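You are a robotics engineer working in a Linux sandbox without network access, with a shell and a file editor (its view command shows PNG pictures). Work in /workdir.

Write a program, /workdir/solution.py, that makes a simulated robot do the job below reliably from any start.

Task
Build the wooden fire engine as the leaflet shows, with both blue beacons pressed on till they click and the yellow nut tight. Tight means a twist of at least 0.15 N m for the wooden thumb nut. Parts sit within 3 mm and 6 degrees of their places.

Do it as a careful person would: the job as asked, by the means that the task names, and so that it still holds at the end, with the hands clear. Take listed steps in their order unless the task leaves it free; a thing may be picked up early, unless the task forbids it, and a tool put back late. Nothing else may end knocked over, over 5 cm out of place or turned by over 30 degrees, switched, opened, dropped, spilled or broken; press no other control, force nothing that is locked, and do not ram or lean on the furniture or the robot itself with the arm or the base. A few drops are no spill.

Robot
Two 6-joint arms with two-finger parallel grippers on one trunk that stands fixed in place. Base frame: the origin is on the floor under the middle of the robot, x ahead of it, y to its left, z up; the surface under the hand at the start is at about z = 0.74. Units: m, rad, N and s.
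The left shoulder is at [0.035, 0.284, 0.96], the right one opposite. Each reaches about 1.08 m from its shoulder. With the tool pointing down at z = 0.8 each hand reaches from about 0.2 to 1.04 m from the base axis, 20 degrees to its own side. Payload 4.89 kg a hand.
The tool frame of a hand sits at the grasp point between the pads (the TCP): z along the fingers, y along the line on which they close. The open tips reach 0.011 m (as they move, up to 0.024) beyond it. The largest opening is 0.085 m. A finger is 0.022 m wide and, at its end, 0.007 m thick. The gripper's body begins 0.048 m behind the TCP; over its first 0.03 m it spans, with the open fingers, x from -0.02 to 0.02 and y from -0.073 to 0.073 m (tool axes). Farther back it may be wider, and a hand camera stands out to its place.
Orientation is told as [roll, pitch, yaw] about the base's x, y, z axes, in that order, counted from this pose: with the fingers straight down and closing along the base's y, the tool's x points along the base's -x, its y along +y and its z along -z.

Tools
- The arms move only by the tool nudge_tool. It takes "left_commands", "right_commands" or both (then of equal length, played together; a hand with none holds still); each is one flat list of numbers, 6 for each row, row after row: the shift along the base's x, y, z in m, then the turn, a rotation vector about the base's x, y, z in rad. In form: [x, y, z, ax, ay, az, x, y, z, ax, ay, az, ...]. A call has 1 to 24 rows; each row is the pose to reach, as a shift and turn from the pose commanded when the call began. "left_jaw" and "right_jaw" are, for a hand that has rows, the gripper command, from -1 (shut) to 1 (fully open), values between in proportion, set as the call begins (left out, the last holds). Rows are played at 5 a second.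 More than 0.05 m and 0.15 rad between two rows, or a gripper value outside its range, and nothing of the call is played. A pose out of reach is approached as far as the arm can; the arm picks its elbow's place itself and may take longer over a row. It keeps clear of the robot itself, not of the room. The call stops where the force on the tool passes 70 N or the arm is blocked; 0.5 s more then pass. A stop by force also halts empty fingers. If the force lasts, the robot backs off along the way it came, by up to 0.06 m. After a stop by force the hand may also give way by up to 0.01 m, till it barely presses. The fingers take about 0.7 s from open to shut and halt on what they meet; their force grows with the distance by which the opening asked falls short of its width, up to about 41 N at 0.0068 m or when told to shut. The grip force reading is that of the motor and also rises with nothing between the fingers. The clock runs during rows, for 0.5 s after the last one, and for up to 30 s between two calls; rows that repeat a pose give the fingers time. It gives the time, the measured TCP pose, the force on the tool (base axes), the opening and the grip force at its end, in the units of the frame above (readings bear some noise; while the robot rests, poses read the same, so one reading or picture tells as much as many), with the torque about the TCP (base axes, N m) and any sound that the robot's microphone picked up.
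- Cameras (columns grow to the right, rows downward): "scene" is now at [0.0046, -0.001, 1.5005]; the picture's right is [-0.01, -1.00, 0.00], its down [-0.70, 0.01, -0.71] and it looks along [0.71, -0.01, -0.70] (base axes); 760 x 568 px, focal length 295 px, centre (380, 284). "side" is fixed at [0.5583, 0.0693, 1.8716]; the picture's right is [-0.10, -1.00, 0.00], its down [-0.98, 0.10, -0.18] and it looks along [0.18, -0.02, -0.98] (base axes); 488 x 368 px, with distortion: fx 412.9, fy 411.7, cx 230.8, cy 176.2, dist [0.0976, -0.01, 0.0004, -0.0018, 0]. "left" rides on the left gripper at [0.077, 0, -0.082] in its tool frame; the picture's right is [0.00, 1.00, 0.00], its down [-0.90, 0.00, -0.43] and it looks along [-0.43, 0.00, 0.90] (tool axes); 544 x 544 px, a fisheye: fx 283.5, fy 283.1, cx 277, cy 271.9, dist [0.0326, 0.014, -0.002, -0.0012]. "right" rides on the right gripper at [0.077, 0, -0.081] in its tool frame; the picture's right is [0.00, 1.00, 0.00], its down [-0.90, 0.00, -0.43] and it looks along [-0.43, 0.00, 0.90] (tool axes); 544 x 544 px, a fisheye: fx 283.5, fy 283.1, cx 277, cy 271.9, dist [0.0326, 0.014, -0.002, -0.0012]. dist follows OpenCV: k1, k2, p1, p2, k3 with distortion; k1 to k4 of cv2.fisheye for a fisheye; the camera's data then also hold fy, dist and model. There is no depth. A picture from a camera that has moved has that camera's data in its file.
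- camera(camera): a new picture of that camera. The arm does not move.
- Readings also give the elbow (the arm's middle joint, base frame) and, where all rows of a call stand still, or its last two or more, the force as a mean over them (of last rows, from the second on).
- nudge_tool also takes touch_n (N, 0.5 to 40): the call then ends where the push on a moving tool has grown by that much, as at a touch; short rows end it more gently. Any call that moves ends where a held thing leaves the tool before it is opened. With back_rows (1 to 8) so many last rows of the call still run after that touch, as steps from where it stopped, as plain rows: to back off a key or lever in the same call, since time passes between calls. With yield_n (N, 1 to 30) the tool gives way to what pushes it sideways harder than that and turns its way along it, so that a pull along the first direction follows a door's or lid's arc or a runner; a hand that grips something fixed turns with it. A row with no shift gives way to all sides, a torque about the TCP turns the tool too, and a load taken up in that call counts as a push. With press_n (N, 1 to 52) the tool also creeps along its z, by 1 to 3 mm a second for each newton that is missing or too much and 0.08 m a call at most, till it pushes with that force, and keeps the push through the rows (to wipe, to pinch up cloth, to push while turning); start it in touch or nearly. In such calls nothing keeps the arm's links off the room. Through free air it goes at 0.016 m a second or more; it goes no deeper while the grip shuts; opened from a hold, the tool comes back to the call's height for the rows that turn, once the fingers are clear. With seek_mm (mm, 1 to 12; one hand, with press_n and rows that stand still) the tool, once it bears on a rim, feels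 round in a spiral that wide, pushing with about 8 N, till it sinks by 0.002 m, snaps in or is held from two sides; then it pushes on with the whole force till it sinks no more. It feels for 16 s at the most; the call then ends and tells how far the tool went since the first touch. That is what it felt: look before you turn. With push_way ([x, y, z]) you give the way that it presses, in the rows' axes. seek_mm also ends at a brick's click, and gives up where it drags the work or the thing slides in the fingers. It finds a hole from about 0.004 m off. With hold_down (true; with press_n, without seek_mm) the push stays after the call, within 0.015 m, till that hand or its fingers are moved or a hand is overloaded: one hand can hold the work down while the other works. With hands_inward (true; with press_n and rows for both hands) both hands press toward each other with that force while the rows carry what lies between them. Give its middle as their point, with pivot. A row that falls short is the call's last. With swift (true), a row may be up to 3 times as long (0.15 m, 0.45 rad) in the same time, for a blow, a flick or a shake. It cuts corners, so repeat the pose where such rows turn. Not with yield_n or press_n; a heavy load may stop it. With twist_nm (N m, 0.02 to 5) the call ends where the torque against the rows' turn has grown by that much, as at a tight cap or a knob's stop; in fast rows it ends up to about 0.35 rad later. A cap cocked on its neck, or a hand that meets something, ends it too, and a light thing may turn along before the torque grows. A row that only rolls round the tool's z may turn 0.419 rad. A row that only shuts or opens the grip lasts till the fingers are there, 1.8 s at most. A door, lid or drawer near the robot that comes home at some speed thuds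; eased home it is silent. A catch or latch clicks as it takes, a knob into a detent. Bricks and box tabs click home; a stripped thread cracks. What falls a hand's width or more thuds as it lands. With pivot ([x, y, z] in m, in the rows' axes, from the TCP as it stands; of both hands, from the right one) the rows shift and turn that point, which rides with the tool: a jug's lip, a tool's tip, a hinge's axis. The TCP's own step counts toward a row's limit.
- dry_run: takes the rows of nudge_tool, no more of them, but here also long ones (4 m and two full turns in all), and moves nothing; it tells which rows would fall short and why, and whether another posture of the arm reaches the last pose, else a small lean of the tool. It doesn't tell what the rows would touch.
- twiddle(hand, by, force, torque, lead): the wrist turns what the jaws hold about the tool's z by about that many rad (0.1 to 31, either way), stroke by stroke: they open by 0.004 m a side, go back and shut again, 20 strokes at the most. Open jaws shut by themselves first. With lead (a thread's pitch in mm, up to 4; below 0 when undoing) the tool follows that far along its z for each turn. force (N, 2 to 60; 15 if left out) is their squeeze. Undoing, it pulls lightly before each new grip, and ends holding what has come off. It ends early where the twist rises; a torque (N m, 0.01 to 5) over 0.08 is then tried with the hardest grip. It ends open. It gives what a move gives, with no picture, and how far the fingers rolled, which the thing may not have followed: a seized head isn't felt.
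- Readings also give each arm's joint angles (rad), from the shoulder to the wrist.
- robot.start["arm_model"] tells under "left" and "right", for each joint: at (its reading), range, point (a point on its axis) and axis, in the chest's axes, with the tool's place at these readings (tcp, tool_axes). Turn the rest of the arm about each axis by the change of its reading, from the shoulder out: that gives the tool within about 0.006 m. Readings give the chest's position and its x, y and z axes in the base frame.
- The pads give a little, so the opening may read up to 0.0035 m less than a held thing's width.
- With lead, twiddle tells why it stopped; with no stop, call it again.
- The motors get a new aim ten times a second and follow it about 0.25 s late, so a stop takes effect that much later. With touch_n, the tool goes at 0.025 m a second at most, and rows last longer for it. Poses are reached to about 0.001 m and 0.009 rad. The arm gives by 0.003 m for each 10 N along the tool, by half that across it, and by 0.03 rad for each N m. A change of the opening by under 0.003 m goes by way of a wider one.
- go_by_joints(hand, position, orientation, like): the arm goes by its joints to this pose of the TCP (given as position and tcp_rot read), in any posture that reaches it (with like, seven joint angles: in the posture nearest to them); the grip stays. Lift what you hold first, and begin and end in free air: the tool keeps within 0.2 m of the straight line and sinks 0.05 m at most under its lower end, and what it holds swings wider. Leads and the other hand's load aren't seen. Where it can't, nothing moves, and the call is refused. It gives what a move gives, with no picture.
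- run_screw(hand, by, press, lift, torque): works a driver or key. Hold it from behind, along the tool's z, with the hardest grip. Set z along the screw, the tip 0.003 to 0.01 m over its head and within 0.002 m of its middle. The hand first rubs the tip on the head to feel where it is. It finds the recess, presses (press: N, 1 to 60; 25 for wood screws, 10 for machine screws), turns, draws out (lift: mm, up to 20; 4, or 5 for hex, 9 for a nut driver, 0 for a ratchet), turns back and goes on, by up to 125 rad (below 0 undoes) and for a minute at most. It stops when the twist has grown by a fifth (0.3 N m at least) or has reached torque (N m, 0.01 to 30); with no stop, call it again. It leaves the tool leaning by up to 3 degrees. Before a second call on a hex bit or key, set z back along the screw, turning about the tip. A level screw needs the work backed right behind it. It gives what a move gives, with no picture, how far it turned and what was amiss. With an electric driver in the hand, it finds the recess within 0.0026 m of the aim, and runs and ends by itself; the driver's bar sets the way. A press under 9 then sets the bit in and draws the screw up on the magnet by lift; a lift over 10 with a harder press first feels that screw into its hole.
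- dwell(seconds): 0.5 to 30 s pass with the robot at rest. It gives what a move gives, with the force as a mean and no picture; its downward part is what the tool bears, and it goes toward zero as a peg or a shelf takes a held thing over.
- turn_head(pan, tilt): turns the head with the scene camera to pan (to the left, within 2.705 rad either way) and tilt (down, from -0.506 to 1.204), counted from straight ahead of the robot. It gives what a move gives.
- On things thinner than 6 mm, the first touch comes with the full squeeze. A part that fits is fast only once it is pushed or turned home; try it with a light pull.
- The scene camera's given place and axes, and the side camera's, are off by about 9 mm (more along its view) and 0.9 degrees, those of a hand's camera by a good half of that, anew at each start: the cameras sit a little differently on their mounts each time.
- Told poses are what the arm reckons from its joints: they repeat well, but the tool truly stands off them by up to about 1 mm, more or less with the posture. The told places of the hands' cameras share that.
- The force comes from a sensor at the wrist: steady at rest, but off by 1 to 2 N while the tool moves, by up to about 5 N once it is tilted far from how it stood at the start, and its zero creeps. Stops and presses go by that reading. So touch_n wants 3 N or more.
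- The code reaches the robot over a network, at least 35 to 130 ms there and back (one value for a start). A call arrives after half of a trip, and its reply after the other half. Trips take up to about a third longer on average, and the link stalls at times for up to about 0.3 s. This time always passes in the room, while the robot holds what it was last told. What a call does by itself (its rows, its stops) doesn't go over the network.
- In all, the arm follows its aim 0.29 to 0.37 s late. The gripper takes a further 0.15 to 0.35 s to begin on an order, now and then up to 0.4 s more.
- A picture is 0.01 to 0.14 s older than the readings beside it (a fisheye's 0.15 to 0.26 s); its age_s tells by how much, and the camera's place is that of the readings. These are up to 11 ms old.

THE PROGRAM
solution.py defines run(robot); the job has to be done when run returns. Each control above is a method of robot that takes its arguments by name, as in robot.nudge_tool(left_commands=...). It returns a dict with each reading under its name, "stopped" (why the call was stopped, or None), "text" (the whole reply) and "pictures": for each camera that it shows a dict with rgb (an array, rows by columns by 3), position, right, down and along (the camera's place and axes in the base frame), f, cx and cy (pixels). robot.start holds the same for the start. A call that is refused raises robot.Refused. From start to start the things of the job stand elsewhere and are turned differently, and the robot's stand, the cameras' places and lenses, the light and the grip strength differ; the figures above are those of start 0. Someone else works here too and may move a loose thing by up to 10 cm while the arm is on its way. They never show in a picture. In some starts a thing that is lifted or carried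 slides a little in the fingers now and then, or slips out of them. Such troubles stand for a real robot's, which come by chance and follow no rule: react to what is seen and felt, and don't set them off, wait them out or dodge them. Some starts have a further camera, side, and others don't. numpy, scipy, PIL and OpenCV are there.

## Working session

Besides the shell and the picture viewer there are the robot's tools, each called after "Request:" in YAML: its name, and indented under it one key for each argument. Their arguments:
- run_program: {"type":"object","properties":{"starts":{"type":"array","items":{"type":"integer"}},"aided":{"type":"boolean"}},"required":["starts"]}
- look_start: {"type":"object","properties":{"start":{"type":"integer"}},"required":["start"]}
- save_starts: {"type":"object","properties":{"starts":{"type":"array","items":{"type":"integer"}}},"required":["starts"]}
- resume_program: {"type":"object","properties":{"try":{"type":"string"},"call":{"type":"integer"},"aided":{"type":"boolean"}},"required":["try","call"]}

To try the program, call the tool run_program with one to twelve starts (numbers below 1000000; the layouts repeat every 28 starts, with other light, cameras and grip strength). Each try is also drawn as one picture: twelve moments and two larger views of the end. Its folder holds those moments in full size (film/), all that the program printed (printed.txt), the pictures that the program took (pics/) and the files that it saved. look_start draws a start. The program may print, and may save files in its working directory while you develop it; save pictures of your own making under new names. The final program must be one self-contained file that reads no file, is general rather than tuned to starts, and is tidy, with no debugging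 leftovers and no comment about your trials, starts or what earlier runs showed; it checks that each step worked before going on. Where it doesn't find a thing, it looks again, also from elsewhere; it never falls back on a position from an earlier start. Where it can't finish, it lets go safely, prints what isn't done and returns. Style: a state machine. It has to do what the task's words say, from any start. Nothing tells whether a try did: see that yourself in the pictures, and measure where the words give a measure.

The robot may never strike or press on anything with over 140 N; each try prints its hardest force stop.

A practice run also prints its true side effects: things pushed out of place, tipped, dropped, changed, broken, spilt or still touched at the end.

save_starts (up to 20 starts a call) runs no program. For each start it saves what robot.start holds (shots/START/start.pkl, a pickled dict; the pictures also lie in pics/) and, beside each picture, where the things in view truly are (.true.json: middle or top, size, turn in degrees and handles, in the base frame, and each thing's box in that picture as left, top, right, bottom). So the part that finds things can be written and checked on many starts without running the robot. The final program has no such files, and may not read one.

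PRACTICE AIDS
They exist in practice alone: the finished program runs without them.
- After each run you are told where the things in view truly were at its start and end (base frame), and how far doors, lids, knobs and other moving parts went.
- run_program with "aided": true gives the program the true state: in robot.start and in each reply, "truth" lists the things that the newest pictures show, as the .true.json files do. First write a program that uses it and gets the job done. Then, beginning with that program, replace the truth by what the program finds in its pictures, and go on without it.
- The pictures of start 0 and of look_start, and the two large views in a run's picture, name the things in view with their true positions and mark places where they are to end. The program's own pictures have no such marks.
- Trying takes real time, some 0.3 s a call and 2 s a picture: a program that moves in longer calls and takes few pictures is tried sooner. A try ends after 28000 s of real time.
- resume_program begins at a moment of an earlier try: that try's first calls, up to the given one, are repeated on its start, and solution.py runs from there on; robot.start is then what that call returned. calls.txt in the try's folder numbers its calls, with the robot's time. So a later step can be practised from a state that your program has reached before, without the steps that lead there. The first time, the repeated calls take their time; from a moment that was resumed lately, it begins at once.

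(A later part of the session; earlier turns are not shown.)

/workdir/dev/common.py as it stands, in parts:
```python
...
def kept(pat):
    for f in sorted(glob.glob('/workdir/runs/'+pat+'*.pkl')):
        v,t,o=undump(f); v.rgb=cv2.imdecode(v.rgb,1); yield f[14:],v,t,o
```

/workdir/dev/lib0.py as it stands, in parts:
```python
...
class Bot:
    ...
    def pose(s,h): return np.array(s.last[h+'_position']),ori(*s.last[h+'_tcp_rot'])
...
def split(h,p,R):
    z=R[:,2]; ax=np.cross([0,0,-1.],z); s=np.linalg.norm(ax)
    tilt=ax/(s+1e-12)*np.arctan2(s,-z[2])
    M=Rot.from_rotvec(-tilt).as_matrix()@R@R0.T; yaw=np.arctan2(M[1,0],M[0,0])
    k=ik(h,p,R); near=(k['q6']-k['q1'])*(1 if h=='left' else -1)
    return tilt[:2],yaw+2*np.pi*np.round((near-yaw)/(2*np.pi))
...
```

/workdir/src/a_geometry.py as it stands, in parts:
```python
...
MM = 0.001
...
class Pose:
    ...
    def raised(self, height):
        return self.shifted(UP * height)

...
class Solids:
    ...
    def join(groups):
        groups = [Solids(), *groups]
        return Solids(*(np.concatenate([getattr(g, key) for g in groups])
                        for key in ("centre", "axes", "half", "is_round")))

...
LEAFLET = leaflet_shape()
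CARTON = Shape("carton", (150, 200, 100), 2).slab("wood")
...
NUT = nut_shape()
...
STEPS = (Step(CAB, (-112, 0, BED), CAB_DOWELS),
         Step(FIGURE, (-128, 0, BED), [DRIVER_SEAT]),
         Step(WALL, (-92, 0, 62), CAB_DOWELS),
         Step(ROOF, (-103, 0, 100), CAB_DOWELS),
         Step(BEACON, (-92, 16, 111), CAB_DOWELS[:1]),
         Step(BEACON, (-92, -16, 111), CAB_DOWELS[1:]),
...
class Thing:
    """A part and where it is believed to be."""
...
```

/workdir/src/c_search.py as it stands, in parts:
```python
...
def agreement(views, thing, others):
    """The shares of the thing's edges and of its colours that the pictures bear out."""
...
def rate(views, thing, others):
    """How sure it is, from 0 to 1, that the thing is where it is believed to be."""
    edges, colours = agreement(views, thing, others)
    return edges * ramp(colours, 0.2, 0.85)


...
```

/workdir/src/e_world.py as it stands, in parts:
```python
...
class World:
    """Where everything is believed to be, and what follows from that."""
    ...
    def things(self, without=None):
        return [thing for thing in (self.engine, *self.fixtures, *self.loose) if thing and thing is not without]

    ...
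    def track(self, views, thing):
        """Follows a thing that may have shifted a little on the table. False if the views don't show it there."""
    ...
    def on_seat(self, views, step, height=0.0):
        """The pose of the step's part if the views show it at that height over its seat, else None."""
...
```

```bash
cd /workdir; cat src/d_planner.py src/f_rig.py
```

```text
# ------------------------------------------------------------------------------------------------ the arms

DOWN = np.diag([-1.0, 1.0, -1.0])  # the tool's axes at no roll, pitch and yaw
EYE = np.array([0.077, 0, -0.082])  # the hand camera's rough place in the tool frame
MOST_STRETCH, MOST_ROLL = 0.811, 2.98


def shoulder(hand):
    return np.array([0.06, 0.42 * SIDE[hand], 0.96])


def wrist_axes(hand, p, R):
    """For tool poses: where the last two joints meet, the level way in which the arm reaches out, and the
    fifth joint's axis."""
    wrist = p - 0.242 * R[..., 2]
    x, y, _ = np.moveaxis(wrist - shoulder(hand), -1, 0)
    bearing = np.arctan2(y, x) + SIDE[hand] * np.arcsin(0.134 / np.hypot(x, y))
    out = np.stack([np.cos(bearing), np.sin(bearing), 0 * bearing], -1)
    return wrist, out, unit(np.cross(R[..., 2], np.cross(UP, out)))


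def posture(hand, p, R):
    """For tool poses: how far the arm is stretched, and the angles of its first and its last joint."""
    wrist, out, fifth = wrist_axes(hand, p, R)
    span = wrist - 0.1 * fifth - shoulder(hand)
    roll = np.arctan2((np.cross(fifth, R[..., 0]) * R[..., 2]).sum(-1), -(fifth * R[..., 0]).sum(-1))
    bearing = np.arctan2(out[..., 1], out[..., 0])
    return np.hypot((span * out).sum(-1), span[..., 2]), -SIDE[hand] * bearing, SIDE[hand] * roll


def arm_line(hand, tool):
    """Points along the middle of the wrist's links and of the forearm at its lowest."""
    wrist, out, fifth = wrist_axes(hand, tool.p, tool.R)
    bend = wrist - 0.1 * fifth
    corners = [wrist - 0.012 * tool.R[:, 2], bend, bend + 0.14 * SIDE[hand] * np.cross(UP, out), shoulder(hand)]
    return np.vstack([np.linspace(a, b, count) for a, b, count in zip(corners, corners[1:], (4, 5, 20))])


def in_reach(hand, p, R):
    """Whether the arm gets to the tool poses and stays clear of the other, parked one."""
    stretch, _, roll = posture(hand, p, R)
    own_side = SIDE[hand] * (p - 0.242 * R[..., 2])[..., 1] > -0.27
    return (stretch < MOST_STRETCH) & (stretch > 0.3) & (np.abs(roll) < MOST_ROLL) & own_side


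def leant_into_reach(hand, pose):
    """The tool pose, with the wrist leant toward the shoulder as far as the arm's length asks."""
    for _ in range(40):
        if posture(hand, pose.p, pose.R)[0] < MOST_STRETCH:
            break
        pose = Pose(pose.p, rotation(0.02 * np.cross(wrist_axes(hand, pose.p, pose.R)[1], UP)) @ pose.R)
    return pose


def tool_axes(tilt_x, tilt_y, yaw):
    return rotation([tilt_x, tilt_y, 0]) @ spin(yaw) @ DOWN


def attitude(hand, pose):
    """The inverse of tool_axes, with the yaw counted as the last joint has to go."""
    axis = np.cross(-UP, pose.R[:, 2])
    tilt = unit(axis) * np.arctan2(np.linalg.norm(axis), -pose.R[2, 2])
    _, first, last = posture(hand, pose.p, pose.R)
    near = SIDE[hand] * (last - first)
    return np.r_[tilt[:2], near + wrap(Pose(R=rotation(-tilt) @ pose.R @ DOWN).yaw - near)]


def between(hand, start, end, pace=0.04, turn_pace=0.12):
    """Tool poses on the straight way from start (left out) to end that keep within the last joint's range."""
    a, b = attitude(hand, start), attitude(hand, end)
    count = int(max(np.linalg.norm(end.p - start.p) / pace, np.linalg.norm(b - a) / turn_pace)) + 1
    return [Pose(start.p + f * (end.p - start.p), tool_axes(*(a + f * (b - a)))) for f in np.arange(1, count + 1) / count]


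# -------------------------------------------------------------------------------------------------- planning

ROOMY, TIGHT = 9 * MM, 1.5 * MM  # a gap that is as good as any, and the least that is tried
MOST_COST = 14.0                 # the most awkward transfer that is tried
LET_GO = 8 * MM                  # by how much the fingers open to let go of a part


class Space:
    """The things that stand in the way, as a cloud of points."""

    def __init__(self, things):
        self.points = np.vstack([np.zeros((0, 3))] + [thing.pose(thing.shape.cloud) for thing in things])

    def gap(self, solids, pose, shifts=np.zeros((1, 3)), enough=ROOMY):
        """The least gap round the solids at the pose, over all the shifts."""
        low, high = solids.at(pose).bounds()
        low, high = low + shifts.min(0) - enough, high + shifts.max(0) + enough
        near = self.points[((self.points > low) & (self.points < high)).all(1)]
        return solids.gap(pose.inverse()((near - shifts[:, None]).reshape(-1, 3)), enough)

    def tree(self):
        return cKDTree(self.points)

    def clears_arm(self, hand, tool):
        line = arm_line(hand, tool)
        return line[:, 2].min() > TABLE + 0.065 and np.isinf(self.tree.query(line, distance_upper_bound=0.058)[0]).all()


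def along(way, spacing=0.012):
    return np.linspace(np.zeros(3), way, int(np.linalg.norm(way) / spacing) + 2)


Grasp = namedtuple("Grasp", "tool width cost")  # tool: its pose in the part's frame
Transfer = namedtuple("Transfer", "thing hand grasp source opening slide cost goal")


@functools.lru_cache(maxsize=None)
def grasps(shape, rest, exact):
    """The ways to hold a resting part by two opposite sides, leaving out those that its symmetry repeats.

    Exact ones are fit for putting it on its dowels. The others may lean more, cant and hold it by an end.
    """
    size = np.abs(rest.R) @ shape.size
    height, turns = size[2], shape.turns if rest is UPRIGHT else 1
    frame = rest.inverse() @ Pose(rest(UP * shape.size[2] / 2) * (1, 1, 0))
    pad = np.array(list(itertools.product(np.linspace(-0.01, 0.01, 6), [0], np.linspace(-0.037, -0.001, 19))))
    floors = (0.012, 0.028) if height > 0.06 else (height - 0.022, height - 0.013) if height > 0.024 else (0.0022,)
    found = []
    for quarter in range({1: 4, 2: 2}.get(turns, 1)):
        width, face = size[quarter % 2], size[1 - quarter % 2]
        flat = shape.turns in (1, 2) or rest is not UPRIGHT
        furthest = 0.005 if not flat else min(face / 2 - 0.007, 0.04) if exact else face / 2 + 0.003
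        offsets = [o * MM for o in (0, 4, 10, 15, 20, 25, 30, 40, 50, 60) if o * MM <= furthest and width < 0.08]
        leans = np.radians(np.arange(-35, 56, 5) if exact else np.arange(-45, 61, 5))
        cants = np.radians([0] if exact else [0, -4, 4, -8, 8, -14, 14])
        for lean, cant, floor in itertools.product(leans, cants, floors):
            axes = rotation([cant, 0, 0]) @ rotation([0, lean, 0]) @ DOWN
            skew = abs(np.sin(cant)) * (width / 2 + 0.003)
            if floor + 2 * skew > height - 0.003:
                continue
            tip = UP * (floor + skew + 0.011 * abs(axes[2, 0]))
            patch = tip + pad @ axes.T
            centre = patch[patch[:, 2] < height].mean(0) * (1, 1, 0)
            for offset in {sign * o for o in offsets for sign in (1, -1)}:
                tool = Pose(tip - centre + (offset, 0, 0) - tip_reach(width) * axes[:, 2], axes)
                cost = (((lean - 0.2) / 0.4) ** 2 + (offset / (0.014 if flat else 0.006)) ** 2 if exact else
                        ((lean - 0.2) / 0.7) ** 2 + (offset / face * 2.6) ** 2 + 5 * skew / height)
                found.append(Grasp(frame @ Pose(R=spin((quarter + 1) * np.pi / 2)) @ tool, width,
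                                   cost + 0.4 * (floor > floors[0])))
    return found


def symmetries(shape):
    count = shape.turns or 24
    return [Pose(R=spin(2 * np.pi * k / count)) for k in range(count)]


def crampedness(gap):
    return np.inf if gap < TIGHT else 4 * ((ROOMY - gap) / (ROOMY - TIGHT)) ** 2


def strain(hand, p, R, rise):
    """A cost for tool poses near the arm's limits, which is infinite where they, or the way up, are beyond them."""
    stretch, _, roll = posture(hand, p + UP * rise, R)
    good = (np.abs(R[..., 2, 1]) < 0.3) & (R[..., 2, 2] < -0.45) & in_reach(hand, p, R) & in_reach(hand, p + UP * rise, R)
    return np.where(good, ramp(stretch, 0.79, 0.81) + 2 * ramp(np.abs(roll), 2.85, 3.0), np.inf)


def strains(hand, poses, tools, rise):
    """The strain for each grasp's tool pose (rows) at each pose of the part (columns)."""
    R = np.array([pose.R for pose in poses])
    p = np.array([pose.p for pose in poses]) + np.einsum("nij,gj->gni", R, [tool.p for tool in tools])
    return strain(hand, p, np.einsum("nij,gjk->gnik", R, [tool.R for tool in tools]), rise)


def best_goal(hand, grasp, goals, costs, sink, space, most=MOST_COST):
    """The cost and the pose of the best goal for a part so held, which comes down by sink at the last."""
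    best, body = (most, None), gripper_solids(min(grasp.width + LET_GO, WIDEST))
    for k in np.argsort(costs):
        if costs[k] >= best[0]:
            break
        tool = goals[k] @ grasp.tool
        if space.gap(body, tool) > TIGHT and body.at(tool).bounds()[0][2] > TABLE and space.clears_arm(hand, tool):
            cost = costs[k] + crampedness(space.gap(body, tool.raised(4 * MM), along(UP * sink, 0.02)))
            best = (cost, goals[k]) if cost < best[0] else best
    return best


def way_out(thing, space):
    """The shortest level shift after which the thing can be lifted freely, or None."""
    solids, pose = thing.shape.solids, thing.pose
    now = space.gap(solids, pose, enough=3 * MM)
    for length in (0, 0.004, 0.008, 0.014, 0.022, 0.032, 0.045, 0.06):
        ways = [spin(k * np.pi / 12)[:, 0] * length for k in range(24 if length else 1)]
        gaps = [space.gap(solids, pose.shifted(way), along(UP * 0.05)) for way in ways]
        for k in np.argsort(gaps)[::-1]:
            if gaps[k] > 3 * MM and space.gap(solids, pose, along(ways[k], 0.004)) > now - 0.5 * MM:
                return ways[k]
    return None


def picking(hand, grasp, source, shape, slide_out, space):
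    """How cramped it is to pick a part up from the source pose, and the best opening to come down with."""
    tool, shut = source @ grasp.tool, gripper_solids(grasp.width)
    best = (np.inf, 0)
    if (space.gap(shut, tool) < TIGHT or shut.at(tool).bounds()[0][2] < TABLE + MM or not space.clears_arm(hand, tool)
            or gripper_solids(grasp.width + LET_GO).gap(grasp.tool.inverse()(shape.cloud), ROOMY) < 2 * MM):
        return best
    least = space.gap(shut, tool, np.vstack([along(slide_out), slide_out + along(UP * 0.04)]))
    for spare, cost in ((0.016, 0), (0.011, 0.2), (0.007, 0.7)):
        opening = min(grasp.width + spare, WIDEST)
        body = gripper_solids(opening)
        if cost + crampedness(least) < best[0] and body.at(tool).bounds()[0][2] > TABLE + MM:
            best = min(best, (cost + crampedness(min(space.gap(body, tool, along(UP * 0.04, 0.02)), least)), opening))
    return best


def plan_transfer(thing, space, goals=None, sink=0.03, exact=False, surcharge=0.0):
    """The best way to take the thing to one of the goal poses, or without goals just to pick it up; or None."""
    slide_out, rest = way_out(thing, space), rest_of(thing)
    if slide_out is None or goals == [] or (exact and rest is not UPRIGHT):
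        return None
    options = grasps(thing.shape, rest, exact)
    tools = [grasp.tool for grasp in options]
    sources = [thing.pose @ turn for turn in symmetries(thing.shape)] if rest is UPRIGHT else [thing.pose]
    pick = np.array([strains(hand, sources, tools, 0.035) for hand in HANDS]) + [[grasp.cost] for grasp in options]
    place = np.array([strains(hand, goals, tools, sink + 0.01) for hand in HANDS]) + surcharge if goals else 0
    least = pick + (place.min(2, keepdims=True) if goals else 0)
    best = Transfer(*[None] * 6, MOST_COST, None)
    for h, g, k in zip(*np.unravel_index(np.argsort(least, axis=None), least.shape)):
        if least[h, g, k] > best.cost - 0.1:
            break
        hand, grasp, goal = HANDS[h], options[g], None
        cramp, opening = picking(hand, grasp, sources[k], thing.shape, slide_out, space)
        cost = pick[h, g, k] + cramp
        if goals and least[h, g, k] + cramp < best.cost:
            turn = np.abs(wrap(np.array([pose.yaw for pose in goals]) - sources[k].yaw))
            cost, goal = best_goal(hand, grasp, goals, cost + place[h, g] + 0.1 * turn, sink, space, best.cost)
        if cost < best.cost and (goal or not goals):
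            best = Transfer(thing, hand, grasp, sources[k], opening, slide_out, cost, goal)
    return best if best.thing else None


def route(hand, start, end, body, space):
    """Tool poses that lead up from start, over everything and down to end; or None.

    body is what rides with the tool. Where turning on the spot is cramped, the way bends toward the robot.
    """
    def free(pose):
        return (body.at(pose).bounds()[0][2] > TABLE + 0.012 and space.gap(body, pose, enough=0.012) >= 0.012
                and space.clears_arm(hand, pose))

    ways = itertools.product(np.arange(0, 0.32, 0.02), (0, 0.06, 0.14))
    for rise, pull in sorted(ways, key=sum):
        z = min(start.p[2], end.p[2]) + rise
        tops = [pose.raised(max(z - pose.p[2], 0)) for pose in (start, end)]
        stops = [tops[0], *(top.shifted([-pull, 0, 0]) for top in tops if pull), tops[1]]
        level = [pose for a, b in zip(stops, stops[1:]) for pose in between(hand, a, b, 0.02, 0.06)]
        if all(free(leant_into_reach(hand, pose)) for pose in level):
            stops = [start, *stops, end]
            poses = [pose for a, b in zip(stops, stops[1:]) for pose in between(hand, a, b)]
            stops = [start, *(leant_into_reach(hand, pose) for pose in poses)]
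            return [pose for a, b in zip(stops, stops[1:]) for pose in between(hand, a, b)]
    return None


def squared(held, planned):
    """A part's pose in the tool frame once the pads have centred it and turned it parallel to them."""
    return planned.nudged(planned.step_to(held) * (1, 0, 1, 0, 1, 0))


def laden(width, shape, held):
    """The gripper with a part in it, in the tool frame."""
    return Solids.join([gripper_solids(width), shape.solids.at(held)])


def lookout(hand, entry, body, tips, engine, space):
    """A tool pose near the entry pose from which the camera sees the tips past the gripper and its load."""
    probes = np.vstack([tips + spin(k * np.pi / 3) @ (0.008, 0, 0.001) for k in range(6)])
    across = unit(entry.R[:, 1] * (1, 1, 0))
    shifts = [back * np.cross(across, UP) + side * across + rise * UP for back, side, rise in itertools.product(
        (0, 0.02, 0.04, 0.06, 0.08), (0, -0.025, 0.025, -0.05, 0.05), (0.015, 0.04, 0.07))]

    def cost(shift):
        tool = entry.shifted(shift)
        blockers = Solids.join([body.at(tool).grown(2 * MM), engine.solids])
        return blockers.hide(probes, tool(EYE)).mean() + np.linalg.norm(shift) / 0.3

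    poses = (entry.shifted(shift) for shift in sorted(shifts, key=cost))
    return next((pose for pose in poses if in_reach(hand, pose.p, pose.R) and space.clears_arm(hand, pose)
                 and space.gap(body, pose, along(UP * 0.04), 0.013) >= 0.013), entry.raised(0.012))


def outlooks(hand, point, body, space, count=4):
    """Tool poses that show a point on the table from several sides."""
    poses, yaws = [], []
    for lean, yaw in itertools.product((0, 0.35, 0.7), np.arange(-4, 4) * np.pi / 4):
        R = tool_axes(0, -lean, yaw)
        sight = R @ (-0.3, 0, 0.95)
        eye = point + sight * (0.19 + R[2] @ EYE) / sight[2]
        pose = Pose(eye - R @ EYE, R)
        if (all(abs(wrap(yaw - other)) > 1 for other in yaws) and in_reach(hand, pose.p, R)
                and space.gap(body, pose, along(UP * 0.1, 0.02), 0.02) >= 0.02):
            poses.append(pose)
            yaws.append(yaw)
    return sorted(poses[:count], key=lambda pose: attitude(hand, pose)[2])


PITCH, NOTCH = 1.25 * MM, np.radians(5)  # the thread's pitch, and the step by which the nut is turned


def stroke(nut, space):
    """A hand and its tool poses, a notch apart, that grip the nut by two flats and turn it as far as it goes."""
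    best = (None, [])
    for lean in np.radians([0, 5, 10, 20, 30, 40]):
        R = rotation([0, lean, 0]) @ DOWN
        tip = np.array([-0.006 * np.tan(lean), 0, 0.004 + 0.011 * np.sin(lean)])
        grip = Pose(R=spin(np.pi / 2)) @ Pose(tip - tip_reach(NUT.size[0]) * R[:, 2], R)
        for hand, start in itertools.product(HANDS, symmetries(NUT)):
            def free(tool, hand=hand):
                return (in_reach(hand, tool.p, tool.R) and space.clears_arm(hand, tool)
                        and space.gap(gripper_solids(NUT.size[0] + LET_GO), tool) > TIGHT)

            turns = (Pose(-UP * PITCH * k * NOTCH / (2 * np.pi), spin(-k * NOTCH)) for k in range(72))
            poses = list(itertools.takewhile(free, (nut @ start @ turn @ grip for turn in turns)))
            best = (hand, poses) if len(poses) > len(best[1]) else best
        if len(best[1]) * NOTCH > 2:
            break
    return best


# ------------------------------------------------------------------------------------------------- the robot

class Rig:
    """The robot's controls and readings, in terms of poses."""

    def __init__(self, robot):
        self.robot, self.state = robot, robot.start
        self.clicks = 0  # how many beacons have been heard to click on and not to come off
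        self.told_mounts = {}
        for hand in HANDS:
            picture = robot.start["pictures"].get(hand) or robot.camera(camera=hand)["pictures"][hand]
            axes = rotation(rotvec(np.c_[picture["right"], picture["down"], picture["along"]]))
            self.told_mounts[hand] = self.tool(hand).inverse() @ Pose(picture["position"], axes)
        self.mounts = dict(self.told_mounts)

    def tool(self, hand):
        turn = Rotation.from_euler("xyz", self.state[hand + "_tcp_rot"]).as_matrix()
        return Pose(self.state[hand + "_position"], turn @ DOWN)

    def width(self, hand):
        return self.state[hand + "_width"]

    def sensor(self, hand):
        return self.tool(hand)(-0.14 * UP)

    def wrench(self, hand):
        """The mean force on the tool, and the torque about the sensor."""
        force, lever_arm = self.state[hand + "_contact_force"], self.tool(hand).p - self.sensor(hand)
        torque = self.state[hand + "_ft_torque"] + np.cross(lever_arm, force)
        return np.r_[self.state.get(hand + "_mean force", force), torque]

    def contact(self, hand, point, tare):
        """The force at the point and the twist about the vertical that explain the wrench beyond the tare.

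        The sensor's torques are far steadier than its forces, and weigh more.
        """
        effects = np.c_[np.eye(4)[:, :3], np.vstack([np.cross(point - self.sensor(hand), np.eye(3)), UP])]
        weights = np.repeat([1, 30], 3)
        found = np.linalg.lstsq((effects * weights).T, (self.wrench(hand) - tare) * weights, rcond=None)[0]
        return found[:3], found[3]

    def listen(self, reply):
        heard = str(reply.get("heard"))
        self.clicks += heard.count("snap") - heard.count("pop")
        return reply

    def play(self, hand, poses, width=None, **options):
        """Runs through the tool poses, and returns why it stopped short or None."""
        if width is not None:
            options[hand + "_jaw"] = float(np.clip(2 * width / WIDEST - 1, -1, 1))
        for k in range(0, len(poses), 24):
            rows = np.array([self.tool(hand).step_to(pose) for pose in poses[k:k + 24]])
            rows[:, :3] = rows[:, :3].round(3)  # the arm takes its aim in whole mm
            self.state = self.listen(self.robot.nudge_tool(**{hand + "_commands": rows.ravel().tolist()}, **options))
            if self.state["stopped"]:
                break
        return self.state["stopped"]

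    def look(self, hand):
        picture = self.listen(self.robot.camera(camera=hand))["pictures"][hand]
        return View(picture, hand, self.tool(hand), self.width(hand), self.mounts)
```

```bash
cd /workdir; cat src/e_world.py dev/harness.py dev/common.py dev/ed.py; cat lg; ls dev
```

```text
# --------------------------------------------------------------------------------------- what is on the table

EASY = 3.5  # a transfer that costs no more than this is taken without a look for a better way


class World:
    """Where everything is believed to be, and what follows from that."""

    def __init__(self):
        self.built = 0        # how many of the steps are done
        self.engine = None    # the chassis with what is on it
        self.fixtures = []    # the leaflet and the carton
        self.loose = []       # the parts that lie on the table
        self.table = None     # the corners of a stretch that is known to be table

    def things(self, without=None):
        return [thing for thing in (self.engine, *self.fixtures, *self.loose) if thing and thing is not without]

    def space(self, without=None):
        return Space(self.things(without))

    def missing(self, in_hand=None):
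        """The shapes that are still needed and whose places aren't known."""
        known = Counter(thing.shape for thing in (*self.loose, in_hand) if thing)
        return list((Counter(step.shape for step in STEPS[self.built:]) - known).elements())

    def beacons(self):
        """The tops of the beacons that have been put on."""
        return [self.engine.pose(step.seat(UP * BEACON.size[2])) for step in STEPS[:self.built] if step.shape is BEACON]

    def advance(self):
        self.built += 1
        self.engine.shape = engine_shape(self.built)

    def find_fixtures(self, views):
        behind = np.array([[self.engine.pose.p[0], WORK_AREA[0, 1]], WORK_AREA[1] + (0.06, 0)])
        plan = Plan(views, [self.engine], behind, 5 * MM)
        self.fixtures = [thing for thing in (find_large(plan, LEAFLET, 6), find_large(plan, CARTON, 8)) if thing]

    def mark_table(self):
        points = np.vstack([thing.pose(thing.shape.cloud) for thing in (self.engine, *self.loose)])
        self.table = cv2.convexHull((points[:, :2] / MM).astype(np.float32))

    def track(self, views, thing):
        """Follows a thing that may have shifted a little on the table. False if the views don't show it there."""
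        others, anchor = self.things(thing), settled(thing)
        trial = Thing(thing.shape, anchor)
        fit(views, trial, others)
        moved = Thing(thing.shape, slide(views, trial, others, 0.012, 0.0015, np.radians([-4, -2, 0, 2, 4]))[1])
        fit(views, moved, others, anchor=anchor)
        ratings = [rate(views, trial, others), rate(views, moved, others) - 0.05]
        log("  track", thing.shape.name, np.round(ratings, 2), thing.pose.step_to(trial.pose) * 1000)  # DEV
        if max(ratings) < DOUBTFUL:
            return False
        pose = (trial, moved)[np.argmax(ratings)].pose
        thing.pose = pose if thing.shape.turns or rest_of(thing) is not UPRIGHT else Pose(pose.p, anchor.R)
        return True

    def gone(self, views, things):
        """Those of the things that the views ought to show and don't."""
        lost = []
        for thing in things:
            good = [view for view in nearest_views(views, thing) if plainly_shown(view, thing, self.things(thing))]
            if good and not self.track(good, thing):
                lost.append(thing)
        return lost

    def update(self, views, area, in_hand):
        """Finds in the area what has moved or is missing, and tells whether the engine's place is known."""
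        for thing in self.gone(views, self.loose):
            self.loose.remove(thing)
        if self.gone(views, [self.engine]):
            found = find_large(Plan(views, self.things(self.engine), area, 5 * MM), self.engine.shape, 3)
            if found is None:
                return False
            before, self.engine = self.engine, found
            if not self.track(nearest_views(views, found), found):
                self.engine = before
                return False
        if views and self.missing(in_hand):
            self.loose += find_parts(views, self.missing(in_hand), self.things(), area, fallen=True)
        return True

    def guided(self, views):
        """The engine's pose, trimmed so that the next step's dowels are just where the views show them."""
        guides = Thing(STEPS[self.built].guides, self.engine.pose)
        stack = [Thing(step.shape, self.engine.pose @ step.seat.raised(-2 * MM)) for step in STEPS[:self.built]]
        fit(views, guides, stack, stiffness((0.3, 0.3, 0.1), (0.01, 0.01, 0.1)), (3, 2))
        log("  guides", (guides.pose(STEPS[self.built].tips) - self.engine.pose(STEPS[self.built].tips)).ravel() * 1000, "z %.1f" % ((self.engine.pose.p[2] - TABLE) * 1000), [len(v.trace(guides, v.blockers(stack)).points) for v in views], "%.2f" % agreement(views, guides, stack)[0])  # DEV
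        centre, R = STEPS[self.built].tips.mean(0), spin(guides.pose.yaw)
        return Pose(guides.pose(centre) - R @ centre, R)

    def on_seat(self, views, step, height=0.0):
        """The pose of the step's part if the views show it at that height over its seat, else None."""
        others = [Thing(other.shape, self.engine.pose @ other.seat.raised(-2 * MM))
                  for other in STEPS[:self.built] if other is not step]
        seat = self.engine.pose @ step.seat.raised(height)
        part = Thing(step.shape, seat)
        if step.shape is NUT:
            seat = part.pose = slide(views, part, others, MM, MM, np.radians(np.arange(0, 60, 3)))[1]
        fit(views, part, others, stiffness((1, 1, 1), (0.5, 0.5, 2)))
        error = seat.step_to(part.pose)
        log("  on seat", step.shape.name, error * 1000, np.round(agreement(views, part, others), 2))  # DEV
        in_place = np.linalg.norm(error[:3]) < 3 * MM and np.linalg.norm(error[3:]) < np.radians(6)
        return part.pose if in_place and rate(views, part, others) > SURE else None

    def goal_for(self, hand, job, held, goals, sink=0.03, surcharge=0.0):
        """The best of the goals for the job's part as it is now held, or None."""
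        if not goals:
            return None
        grasp = Grasp(held.inverse(), job.grasp.width, 0)
        costs = strains(hand, goals, [grasp.tool], sink)[0] + surcharge
        costs += [0.5 * abs(wrap(goal.yaw - job.goal.yaw)) for goal in goals]
        return best_goal(hand, grasp, goals, costs, sink, self.space())[1]

    def seats(self):
        """The poses in which the next step's part sits right."""
        step = STEPS[self.built]
        return [self.engine.pose @ step.seat @ turn for turn in symmetries(step.shape)]

    def spots(self, thing):
        """Upright poses for the thing on free stretches of the table, and a cost for each. Cheapest are those
        between the robot and the engine, which both hands reach with ease."""
        grid = level_grid(WORK_AREA, 0.02, TABLE).reshape(-1, 3)
        inside = np.array([cv2.pointPolygonTest(self.table, tuple(point[:2] / MM), True) * MM for point in grid])
        grid = grid[inside > thing.shape.size[:2].max() / 2 - 0.01]
        handy = self.engine.pose.p * (1, 0.5, 1) - (0.16, 0, 0)
        taken = cKDTree(self.space(thing).points[::3, :2])
        rim = thing.shape.edges[::len(thing.shape.edges) // 24, :3]
        count = 8 if thing.shape.turns in (1, 2) else 12
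        poses, costs = [], []
        for R in (spin(self.engine.pose.yaw + 2 * np.pi * k / count) for k in range(count)):
            room = taken.query((grid[:, None] + rim @ R.T)[..., :2], distance_upper_bound=0.08)[0].min(1)
            cost = np.where(room > 0.018, 3 * ramp(room, 0.075, 0.018), np.inf) + np.linalg.norm(grid - handy, axis=1) / 0.25
            for _ in range(5):
                if cost.min(initial=np.inf) < np.inf:
                    poses.append(Pose(grid[cost.argmin()], R))
                    costs.append(cost.min())
                    cost[np.linalg.norm(grid - poses[-1].p, axis=1) < 0.08] = np.inf
        return poses, np.array(costs) - min(costs, default=0)

    def to_seat(self, thing):
        return plan_transfer(thing, self.space(thing), self.seats(), STEPS[self.built].entries.max(), exact=True)

    def to_spot(self, thing):
        poses, costs = self.spots(thing)
        return plan_transfer(thing, self.space(thing), poses, surcharge=costs)

    def detour(self, mover, part):
        """A transfer of the mover to a free spot after which the part gets to its seat, and the cost of that way."""
        home, best = mover.pose, (np.inf, None)
        poses, costs = self.spots(mover)
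        for _ in range(3 if mover is part else 1):
            job = plan_transfer(mover, self.space(mover), poses, surcharge=costs)
            if job is None:
                break
            mover.pose = job.goal
            onward = self.to_seat(part)
            further = onward.cost if onward else np.inf if mover is part else self.detour(part, part)[0] + 1
            mover.pose = home
            own = job.cost - costs[poses.index(job.goal)]
            best = min(best, (max(own, further) + 1, job), key=lambda option: option[0])
            if further < max(own, EASY - 1):
                break
            costs += [np.array_equal(pose.p, job.goal.p) + 2 * np.array_equal(pose.R, job.goal.R) for pose in poses]
        return best

    def shut_in(self):
        """The parts that would be hard to pick up once the next step is done, and are less so now."""
        grown = Thing(engine_shape(self.built + 1), self.engine.pose)
        needed = [step.shape for step in STEPS[self.built + 1:]]
        for thing in self.loose:
            if thing.shape in needed and grown.solids.gap(thing.middle[None], 0.25) < 0.25:
                later = plan_transfer(thing, Space([grown, *self.fixtures]))
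                if later is None or later.cost > EASY:
                    now = plan_transfer(thing, Space([self.engine, *self.fixtures]))
                    if now and (later is None or now.cost < later.cost - 0.5):
                        yield thing

    def next_job(self):
        """The transfer that serves the next step best, or None; and whether it ends on the engine."""
        parts = [thing for thing in self.loose if thing.shape is STEPS[self.built].shape]
        for thing in self.shut_in():
            if thing in parts and len(parts) > 1:
                parts = [thing]
            elif job := self.to_spot(thing):
                return job, False
        options = [(np.inf, None, False)] + [(job.cost, job, True) for job in map(self.to_seat, parts) if job]
        pairs = [(part, part) for part in parts]
        pairs += [(thing, part) for part in parts for thing in self.loose
                  if thing is not part and Space([thing]).gap(part.shape.solids, part.pose, enough=0.05) < 0.05]
        for mover, part in pairs:
            if min(option[0] for option in options) > EASY:
                options.append((*self.detour(mover, part), False))
        return min(options, key=lambda option: option[0])[1:]


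# ---- development harness
import pickle, time, os, sys
np.set_printoptions(precision=2, suppress=True, linewidth=200)
SHAPES = {s.name: s for s in (*(st.shape for st in STEPS), CHASSIS, LEAFLET, CARTON)}
SPY = None


class Spy:
    """Counts and logs the calls."""
    def __init__(self, robot, n=0):
        self.r, self.n, self.start, self.Refused, self.truth = robot, n, robot.start, robot.Refused, robot.start.get('truth')
        self.f = open('log.txt', 'w'); self.pics = 0
        global SPY; SPY = self
    def __getattr__(self, name):
        def call(**kw):
            r = getattr(self.r, name)(**kw); self.n += 1
            if r.get('truth'): self.truth = r['truth']
            if name == 'camera':
                self.pics += 1; log('#%d camera %s' % (self.n, kw['camera'])); return r
            hs = [h for h in HANDS if h + '_commands' in kw or kw.get('hand') == h] or HANDS
            extra = {k: v for k, v in r.items() if not k.startswith(('left', 'right', 'chest', 'head', 'stopped')) and k not in ('text', 'clock', 'truth', 'pictures', 'stopped')}
            for h in hs:
                log('#%d %.1f %s rows%d' % (self.n, r['clock'], h[0], len(kw.get(h + '_commands', [])) // 6), {k: (round(v, 3) if isinstance(v, float) else v) for k, v in kw.items() if 'commands' not in k} or '',
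                    r[h + '_position'], r[h + '_tcp_rot'], 'M' if h + '_mean force' in r else 'F', r.get(h + '_mean force', r[h + '_contact_force']), 'T', r[h + '_ft_torque'], 'w', r[h + '_width'], r[h + '_gripper_force'], (r['stopped'] or '')[:75], extra or '')
            return r
        return call


def log(*a):
    if SPY: print(*a, file=SPY.f, flush=True)
    elif os.environ.get('V'): print(*a)


class Pk(pickle.Pickler):
    def persistent_id(self, o):
        if isinstance(o, Shape): return ('s', o.name)
        if isinstance(o, Spy): return ('r', '')
        if isinstance(o, State): return ('e', o.name)
        if isinstance(o, type) and globals().get(o.__name__) is o and o.__module__ == Pose.__module__: return ('c', o.__name__)


class Up(pickle.Unpickler):
    def persistent_load(self, k):
        if k[0] == 'e': return State[k[1]]
        return (SHAPES.get(k[1]) or engine_shape(int(k[1].split()[2]))) if k[0] == 's' else globals().get('SPY') if k[0] == 'r' else globals()[k[1]]


def dump(o, f):
    with open(f, 'wb') as g: Pk(g).dump(o)


def undump(f):
    return Up(open(f, 'rb')).load()


def keep(view, tag, thing, others):
    import copy
    v = copy.copy(view); v.rgb = cv2.imencode('.png', view.rgb)[1]
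    os.makedirs('views', exist_ok=True)
    dump((v, thing, others), 'views/%03d_%s_%s.pkl' % (SPY.n, tag, thing.shape.name.split()[-1]))



TRUE = {'fire engine chassis':CHASSIS,'cab block':CAB,'cab wall':WALL,'cab roof':ROOF,'firefighter figure':FIGURE,'water tank block':TANK,'locker block':LOCKER,'deck board':DECK,'ladder rest':REST,'turntable ring':RING,'toy ladder':LADDER,'hose reel':REEL,'blue beacon':BEACON,'wooden thumb nut':NUT}
BRIEF = []


def trace_state(b, state):
    log('==', state.name, 'step', b.world.built + 1, 'cpu %.0f' % time.process_time())
    os.makedirs('at', exist_ok=True)
    b.resume, st = state, b.rig.state
    b.rig.state = {k: v for k, v in st.items() if k != 'pictures'}
    dump(b, 'at/%d.pkl' % SPY.n); b.rig.state = st


def report_survey(b):
    log('missing', [s.name for s in b.world.missing(b.load)], [(t.shape.name, t.pose.p * 1000, round(np.degrees(t.pose.yaw))) for t in b.world.things()])
    if len(b.world.fixtures) < 2: BRIEF.append('fixtures%s' % [t.shape.name for t in b.world.fixtures])
    if b.world.missing(b.load): BRIEF.append('missing%s' % [s.name for s in b.world.missing(b.load)])


def report_job(b):
    j = b.job
    log('JOB', j.thing.shape.name, j.hand, 'seat' if b.seating else 'spot', 'cost %.1f' % j.cost, 'lean/cant', np.degrees(np.arcsin((j.source @ j.grasp.tool).R[2, :2])), 'tool', j.grasp.tool.p * 1000, 'open', j.opening, 'slide', j.slide * 1000, 'goal', j.goal.p)
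    if not b.seating: BRIEF.append('>' + j.thing.shape.name.split()[-1])


def report_hand(b, before):
    if not SPY.truth: return
    t = Thing(b.load.shape, b.tool @ b.held)
    c = [x for x in SPY.truth if TRUE.get(x['name']) is t.shape and np.linalg.norm(x['centre'] - t.middle) < .03]
    for x in c[:1]:
        e = (x['centre'] - t.middle) * 1000; e0 = (x['centre'] - Thing(t.shape, b.tool @ before).middle) * 1000
        log('  truly', e0.round(1), '->', e.round(1), 'tilt', x['tilt'], '%.1f' % np.degrees(t.pose.tilt))
        if max(np.abs(e0).max(), np.abs(e).max()) > 2 or x['tilt'] > 1: BRIEF.append('slid%s%s/%d' % (e0.round().astype(int), e.round().astype(int), x['tilt']))


def report_lower(b):
    BRIEF.append('%d:%.0f' % (b.world.built + 1, b.height() * 1000))


def report_check(b, views):
    w = b.world; t = Thing(b.step.shape, w.engine.pose @ b.step.seat)
    keep(views[0], 'built', t, w.things())
    if SPY.truth: log([(x['name'], x['centre'], x['yaw'], x['tilt'], x['foot_top_z']) for x in SPY.truth if np.linalg.norm(x['centre'] - t.middle) < .012 or 'chassis' in x['name']])


def verdict(T):
    cab, deck = [[np.array(x['centre']) for x in T if x['name'] == n] for n in ('cab block', 'hose reel')]
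    ch = [x for x in T if 'chassis' in x['name']][0]
    P = Pose([*ch['centre'][:2], TABLE], spin(np.radians(ch['yaw']))) @ Pose([.0035, 0, 0]); worst = []
    for st in STEPS:
        m = Thing(st.shape, P @ st.seat).middle
        c = min([(np.linalg.norm(x['centre'] - m) * 1000, x['tilt'], abs(np.degrees(wrap(np.radians(x['yaw'] - ch['yaw']), 2 * np.pi / st.shape.turns))) if st.shape.turns in (1, 2) else 0) for x in T if TRUE.get(x['name']) is st.shape], default=(-1, 0, 0))
        worst.append(c)
    BRIEF.append('VERDICT mm,tilt,yaw %s unseen %d' % (np.max(worst, 0).round(1), sum(c[0] < 0 for c in worst)))


def resumed(robot, run, n):
    Spy(robot, n); b = undump('/workdir/runs/%s/at/%d.pkl' % (run, n)); b.rig.state = robot.start
    for k, v in dict(seen=None, turned=0.0, tight=False).items(): b.__dict__.setdefault(k, v)
    b.rig.__dict__.setdefault('clicks', len(b.world.beacons()))
    return b


def run(robot):
    b = resumed(robot, *RESUME) if RESUME else Builder(Spy(robot))
    try:
        b.run()
        if SPY.truth: verdict(SPY.camera(camera='scene')['truth'])
    finally: print(' '.join(BRIEF), 'cpu %.0f' % time.process_time())


RESUME = None
import glob,pickle,time,os,sys
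os.chdir("/workdir")
for f in sorted(glob.glob('/workdir/src/[a-y]_*.py')): exec(compile(open(f).read(),f,'exec'))
np.set_printoptions(precision=2,suppress=True,linewidth=200)
NAMES={'fire engine chassis':CHASSIS,'cab block':CAB,'cab wall':WALL,'cab roof':ROOF,'firefighter figure':FIGURE,'water tank block':TANK,'locker block':LOCKER,'deck board':DECK,'ladder rest':REST,'turntable ring':RING,'toy ladder':LADDER,'hose reel':REEL,'blue beacon':BEACON,'wooden thumb nut':NUT}
def truth(T):
    out=[]
    for t in T:
        s=NAMES[t['name']]; P=Pose([*t['centre'][:2],TABLE],spin(np.radians(t['yaw'])))
        if s is CHASSIS: P=P@Pose([0.0035,0,0])
        out.append(Thing(s,P))
    return out
def load(f):
    S=pickle.load(open(f,'rb')); T=S[0]['truth'] if '004' not in f else S[-1]['truth']
    m={h:Pose() for h in HANDS}; V=[]
    for s in S:
        if s['tag']=='leaf': continue
        h=s['cam']; L=s['last']
        tool=Pose(L[h+'_position'],Rotation.from_euler('xyz',L[h+'_tcp_rot']).as_matrix()@np.diag([-1.,1,-1]))
        p=s['pic']
        if not m[h].p.any(): m[h]=tool.inverse()@Pose(p['position'],rotation(rotvec(np.c_[p['right'],p['down'],p['along']])))
        v=View(s['pic'],h,tool,L[h+'_width'],m); v.tag=s['tag']; V.append(v)
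    return V,truth(T)
def overlay(view,things,k=3,crop=None,size=None):
    im=cv2.resize(view.rgb,None,fx=k,fy=k,interpolation=cv2.INTER_CUBIC)
    for t in things:
        tr=view.trace(t,view.blockers([o for o in things if o is not t],0.0005))
        for u in tr.pixels: cv2.circle(im,tuple(np.round(((u+.5)*k-.5)*16).astype(int).tolist()),16,(0,255,0),-1,cv2.LINE_AA,4)
    if crop is not None:
        u=(view.project(crop[0])+.5)*k; r=int(crop[1]*283/np.linalg.norm(crop[0]-view.camera.p)*k)
        im=cv2.getRectSubPix(im,(2*r,2*r),(float(u[0]),float(u[1])))
    return cv2.resize(im,(size,size),interpolation=cv2.INTER_AREA) if size else im
def sheet(ims,n,name='/workdir/dev/m.png'):
    ims=list(ims); ims+=[ims[0]*0]*(-len(ims)%n)
    cv2.imwrite(name,np.vstack([np.hstack(ims[i:i+n]) for i in range(0,len(ims),n)])[:,:,::-1])
def loadcal():
    for f,(m,sl,ps) in pickle.load(open('/workdir/dev/cal.pkl','rb')).items():
        V,T=load(f)
        for h in HANDS: V[0].mounts[h]=Pose(*m[h])
        for v,s in zip(V,sl): v.slack=Pose(*s)
        for t,s in zip(T,ps): t.pose=Pose(*s)
        yield f,V,T
def layout(s):
    import json
    T={}
    for c in ['scene','side','left','right']:
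        try: d=json.load(open(f'/workdir/shots/{s}/pics/000_{c}.true.json'))
        except: continue
        for t in d['things']: T[(t['name'],tuple(t['centre']))]=t
    T=truth(T.values()); ch=[t for t in T if t.shape is CHASSIS][0]
    loose=[t for t in T if t is not ch]
    x=max([1.02]+[t.pose.p[0]+t.shape.size[:2].max()/2+.005 for t in loose if abs(t.pose.p[1]-ch.pose.p[1])<.23])
    return ch,loose,[Thing(LEAFLET,Pose([x,ch.pose.p[1],TABLE]))]
def lean_of(g): return int(round(np.degrees(np.arcsin(g.tool.R[2,0]))))
exec(open('/workdir/dev/harness.py').read())
def kept(pat):
    for f in sorted(glob.glob('/workdir/runs/'+pat+'*.pkl')):
        v,t,o=undump(f); v.rgb=cv2.imdecode(v.rgb,1); yield f[14:],v,t,o
import glob
def path(k): return glob.glob('/workdir/src/%s_*.py'%k)[0] if len(k)==1 else '/workdir/'+k
def sub(k,a,b):
    s=open(path(k)).read(); assert s.count(a)==1,(k,a,s.count(a)); open(path(k),'w').write(s.replace(a,b))
def span(k,a,b,new):
    """replace from the start of a up to (not including) b"""
    s=open(path(k)).read(); assert s.count(a)==1,(k,a,s.count(a)); i=s.index(a); j=s.index(b,i+1) if b else len(s); open(path(k),'w').write(s[:i]+new+s[j:])
#!/bin/bash
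# lg RUN STEP : compact log of one step
awk -v s=$2 '/^== /{on=($4==s)} on' /workdir/runs/$1*/log.txt | sed -E 's/ T \[[^]]*\]//; s/stopped in row ([0-9]+) \((left|right) hand\): the force on the tool changed.{0,20}/TOUCH\1/; s/ cpu [0-9]+//; s/ +/ /g; s/\[ /[/g; s/,//g'
cal.pkl
cal.py
cam.py
common.py
det.py
e1.py
e2.py
e3.py
ed.py
hand.py
harness.py
lay.png
layouts.py
leaf0.png
leaf1.png
leaf2.png
lib0.py
m.png
m2.png
mont.py
ov.py
plan.py
resid.py
show.py
t.py
x1.py
x2.py
```

```bash
cd /workdir/dev; export OMP_NUM_THREADS=1; ls ../runs | tail -20; ls ../runs/020_start120/views | tail -8; cat > t.py <<'E'
exec(open('/workdir/dev/common.py').read())
from collections import defaultdict
R=defaultdict(list); E=[]
for f,v,t,o in kept('020_*/views/*built'):
    eng=o[0]; n=int(eng.shape.name.split()[2])
    w=World(); w.built=n; w.engine=eng; w.fixtures=[x for x in o if x.shape in (LEAFLET,CARTON)]; w.loose=[x for x in o[1:] if x not in w.fixtures]
    st=STEPS[n]
    ok=w.track([v],eng); E.append((n,round(rate([v],eng,w.things(eng)),2)))
    others=[Thing(s.shape,eng.pose@s.seat.raised(-2*MM)) for s in STEPS[:n]]
    p=w.on_seat([v],st,st.perch)
    part=Thing(st.shape,p or eng.pose@st.seat)
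    if st.shape is not NUT: R[n].append((bool(p),*np.round(agreement([v],part,others),2)))
for n in R: print(n,STEPS[n].shape.name,' '.join('%d:%.2f/%.2f'%x for x in R[n]))
for n in range(15): print(n,[float(e) for k,e in E if k==n])
E
python t.py
```

```text
014_start26
014_start3
015_start26
016_start26
017_start26
018_start26
018_start3
019_start26
020_start112
020_start113
020_start114
020_start116
020_start117
020_start118
020_start119
020_start120
020_start121
020_start122
020_start123
020_start124
302_lookout_board.pkl
304_entry_board.pkl
328_built_board.pkl
330_hover_rest.pkl
342_hover_rest.pkl
348_lookout_rest.pkl
350_entry_rest.pkl
369_built_rest.pkl
0 cab block 1:0.87/0.94 1:0.85/0.93 1:0.84/0.96 1:0.86/0.91 1:0.86/0.95 1:0.81/0.94 1:0.85/0.93 1:0.86/0.93 1:0.88/0.90 1:0.86/0.91 1:0.82/0.95 1:0.84/0.93
1 firefighter 1:0.75/0.97 1:0.74/0.96 1:0.72/0.97 1:0.76/0.93 1:0.75/0.96 0:0.21/0.05 0:0.19/0.21 1:0.69/0.92 1:0.78/0.97 1:0.66/0.90 1:0.75/0.97 1:0.78/0.98
2 cab wall 1:0.80/0.98 1:0.87/0.94 1:0.84/0.92 1:0.90/0.93 1:0.79/0.92 1:0.90/0.94 1:0.82/0.93 1:0.90/0.95
3 cab roof 1:0.78/0.98 1:0.81/0.99 1:0.76/0.99 1:0.81/0.97 1:0.77/0.97 1:0.78/0.97 1:0.81/0.99 1:0.71/0.98
4 beacon 1:0.74/0.97 1:0.74/0.97 1:0.76/0.97 1:0.74/0.96 1:0.79/0.97 1:0.75/0.97 1:0.74/0.98 1:0.74/0.95
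5 beacon 1:0.78/0.97 1:0.78/0.97 1:0.65/0.97 1:0.74/0.89 1:0.78/0.97 1:0.74/0.97 1:0.80/0.97 1:0.77/0.97
6 water tank 1:0.85/0.98 1:0.84/0.99 1:0.86/0.97 1:0.83/0.98 1:0.85/0.98 1:0.84/0.98 1:0.86/0.97 1:0.82/0.98
7 locker 1:0.85/0.97 1:0.86/0.98 1:0.78/0.96 1:0.86/0.99 1:0.87/0.96 1:0.77/0.97 1:0.85/0.97 1:0.76/0.96
8 deck board 1:0.82/0.94 1:0.88/0.90 1:0.82/0.99 1:0.81/0.93 1:0.87/0.99 1:0.87/0.99 1:0.84/0.99 1:0.86/0.98
9 ladder rest 1:0.82/0.96 1:0.74/0.93 1:0.83/0.95 1:0.84/0.95 1:0.88/0.95 1:0.83/0.95 1:0.83/0.94 1:0.84/0.95
10 turntable ring 1:0.82/0.90 1:0.72/0.86 1:0.80/0.89 1:0.81/0.83 1:0.82/0.88 1:0.79/0.81
11 ladder 1:0.81/0.92 1:0.83/0.91 1:0.82/0.93 1:0.83/0.92 1:0.80/0.97
13 hose reel 1:0.78/0.96 1:0.83/0.97 1:0.81/0.94 1:0.81/0.97 1:0.82/0.98
14 firefighter 1:0.81/0.98 1:0.80/0.96 1:0.72/0.96 1:0.68/0.98 1:0.70/0.97
0 [0.75, 0.69, 0.76, 0.71, 0.79, 0.69, 0.73, 0.75, 0.58, 0.69, 0.72, 0.74]
1 [0.84, 0.85, 0.84, 0.82, 0.8, 0.76, 0.01, 0.4, 0.83, 0.78, 0.8, 0.86]
2 [0.69, 0.7, 0.75, 0.7, 0.75, 0.76, 0.75, 0.76]
3 [0.52, 0.45, 0.54, 0.44, 0.41, 0.43, 0.54, 0.49]
4 [0.73, 0.73, 0.81, 0.77, 0.82, 0.75, 0.76, 0.71]
5 [0.82, 0.83, 0.85, 0.81, 0.81, 0.84, 0.82, 0.85]
6 [0.68, 0.69, 0.69, 0.65, 0.69, 0.63, 0.69, 0.68]
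7 [0.65, 0.62, 0.74, 0.66, 0.68, 0.72, 0.69, 0.69]
8 [0.36, 0.4, 0.37, 0.39, 0.39, 0.35, 0.36, 0.29]
9 [0.85, 0.81, 0.86, 0.84, 0.84, 0.84, 0.85, 0.83]
10 [0.87, 0.72, 0.85, 0.82, 0.86, 0.8]
11 [0.64, 0.58, 0.59, 0.63, 0.6]
12 [0.76, 0.77, 0.78, 0.77, 0.77, 0.78, 0.78, 0.76, 0.8, 0.6, 0.8, 0.8, 0.79, 0.79, 0.8, 0.8, 0.79, 0.75, 0.76, 0.62, 0.63, 0.62, 0.65, 0.64, 0.65, 0.62, 0.64, 0.77, 0.74, 0.64, 0.64, 0.64, 0.64, 0.68, 0.69, 0.64, 0.65, 0.65, 0.64, 0.66, 0.76, 0.76, 0.75, 0.77, 0.75, 0.75, 0.8, 0.74, 0.73, 0.75, 0.74, 0.75, 0.75, 0.76, 0.74, 0.72, 0.74, 0.78, 0.79, 0.79, 0.8, 0.79, 0.79, 0.78, 0.7, 0.79, 0.75, 0.75, 0.75, 0.75, 0.76, 0.75, 0.76, 0.76]
13 [0.75, 0.77, 0.71, 0.74, 0.72]
14 [0.6, 0.72, 0.76, 0.74, 0.55]
```

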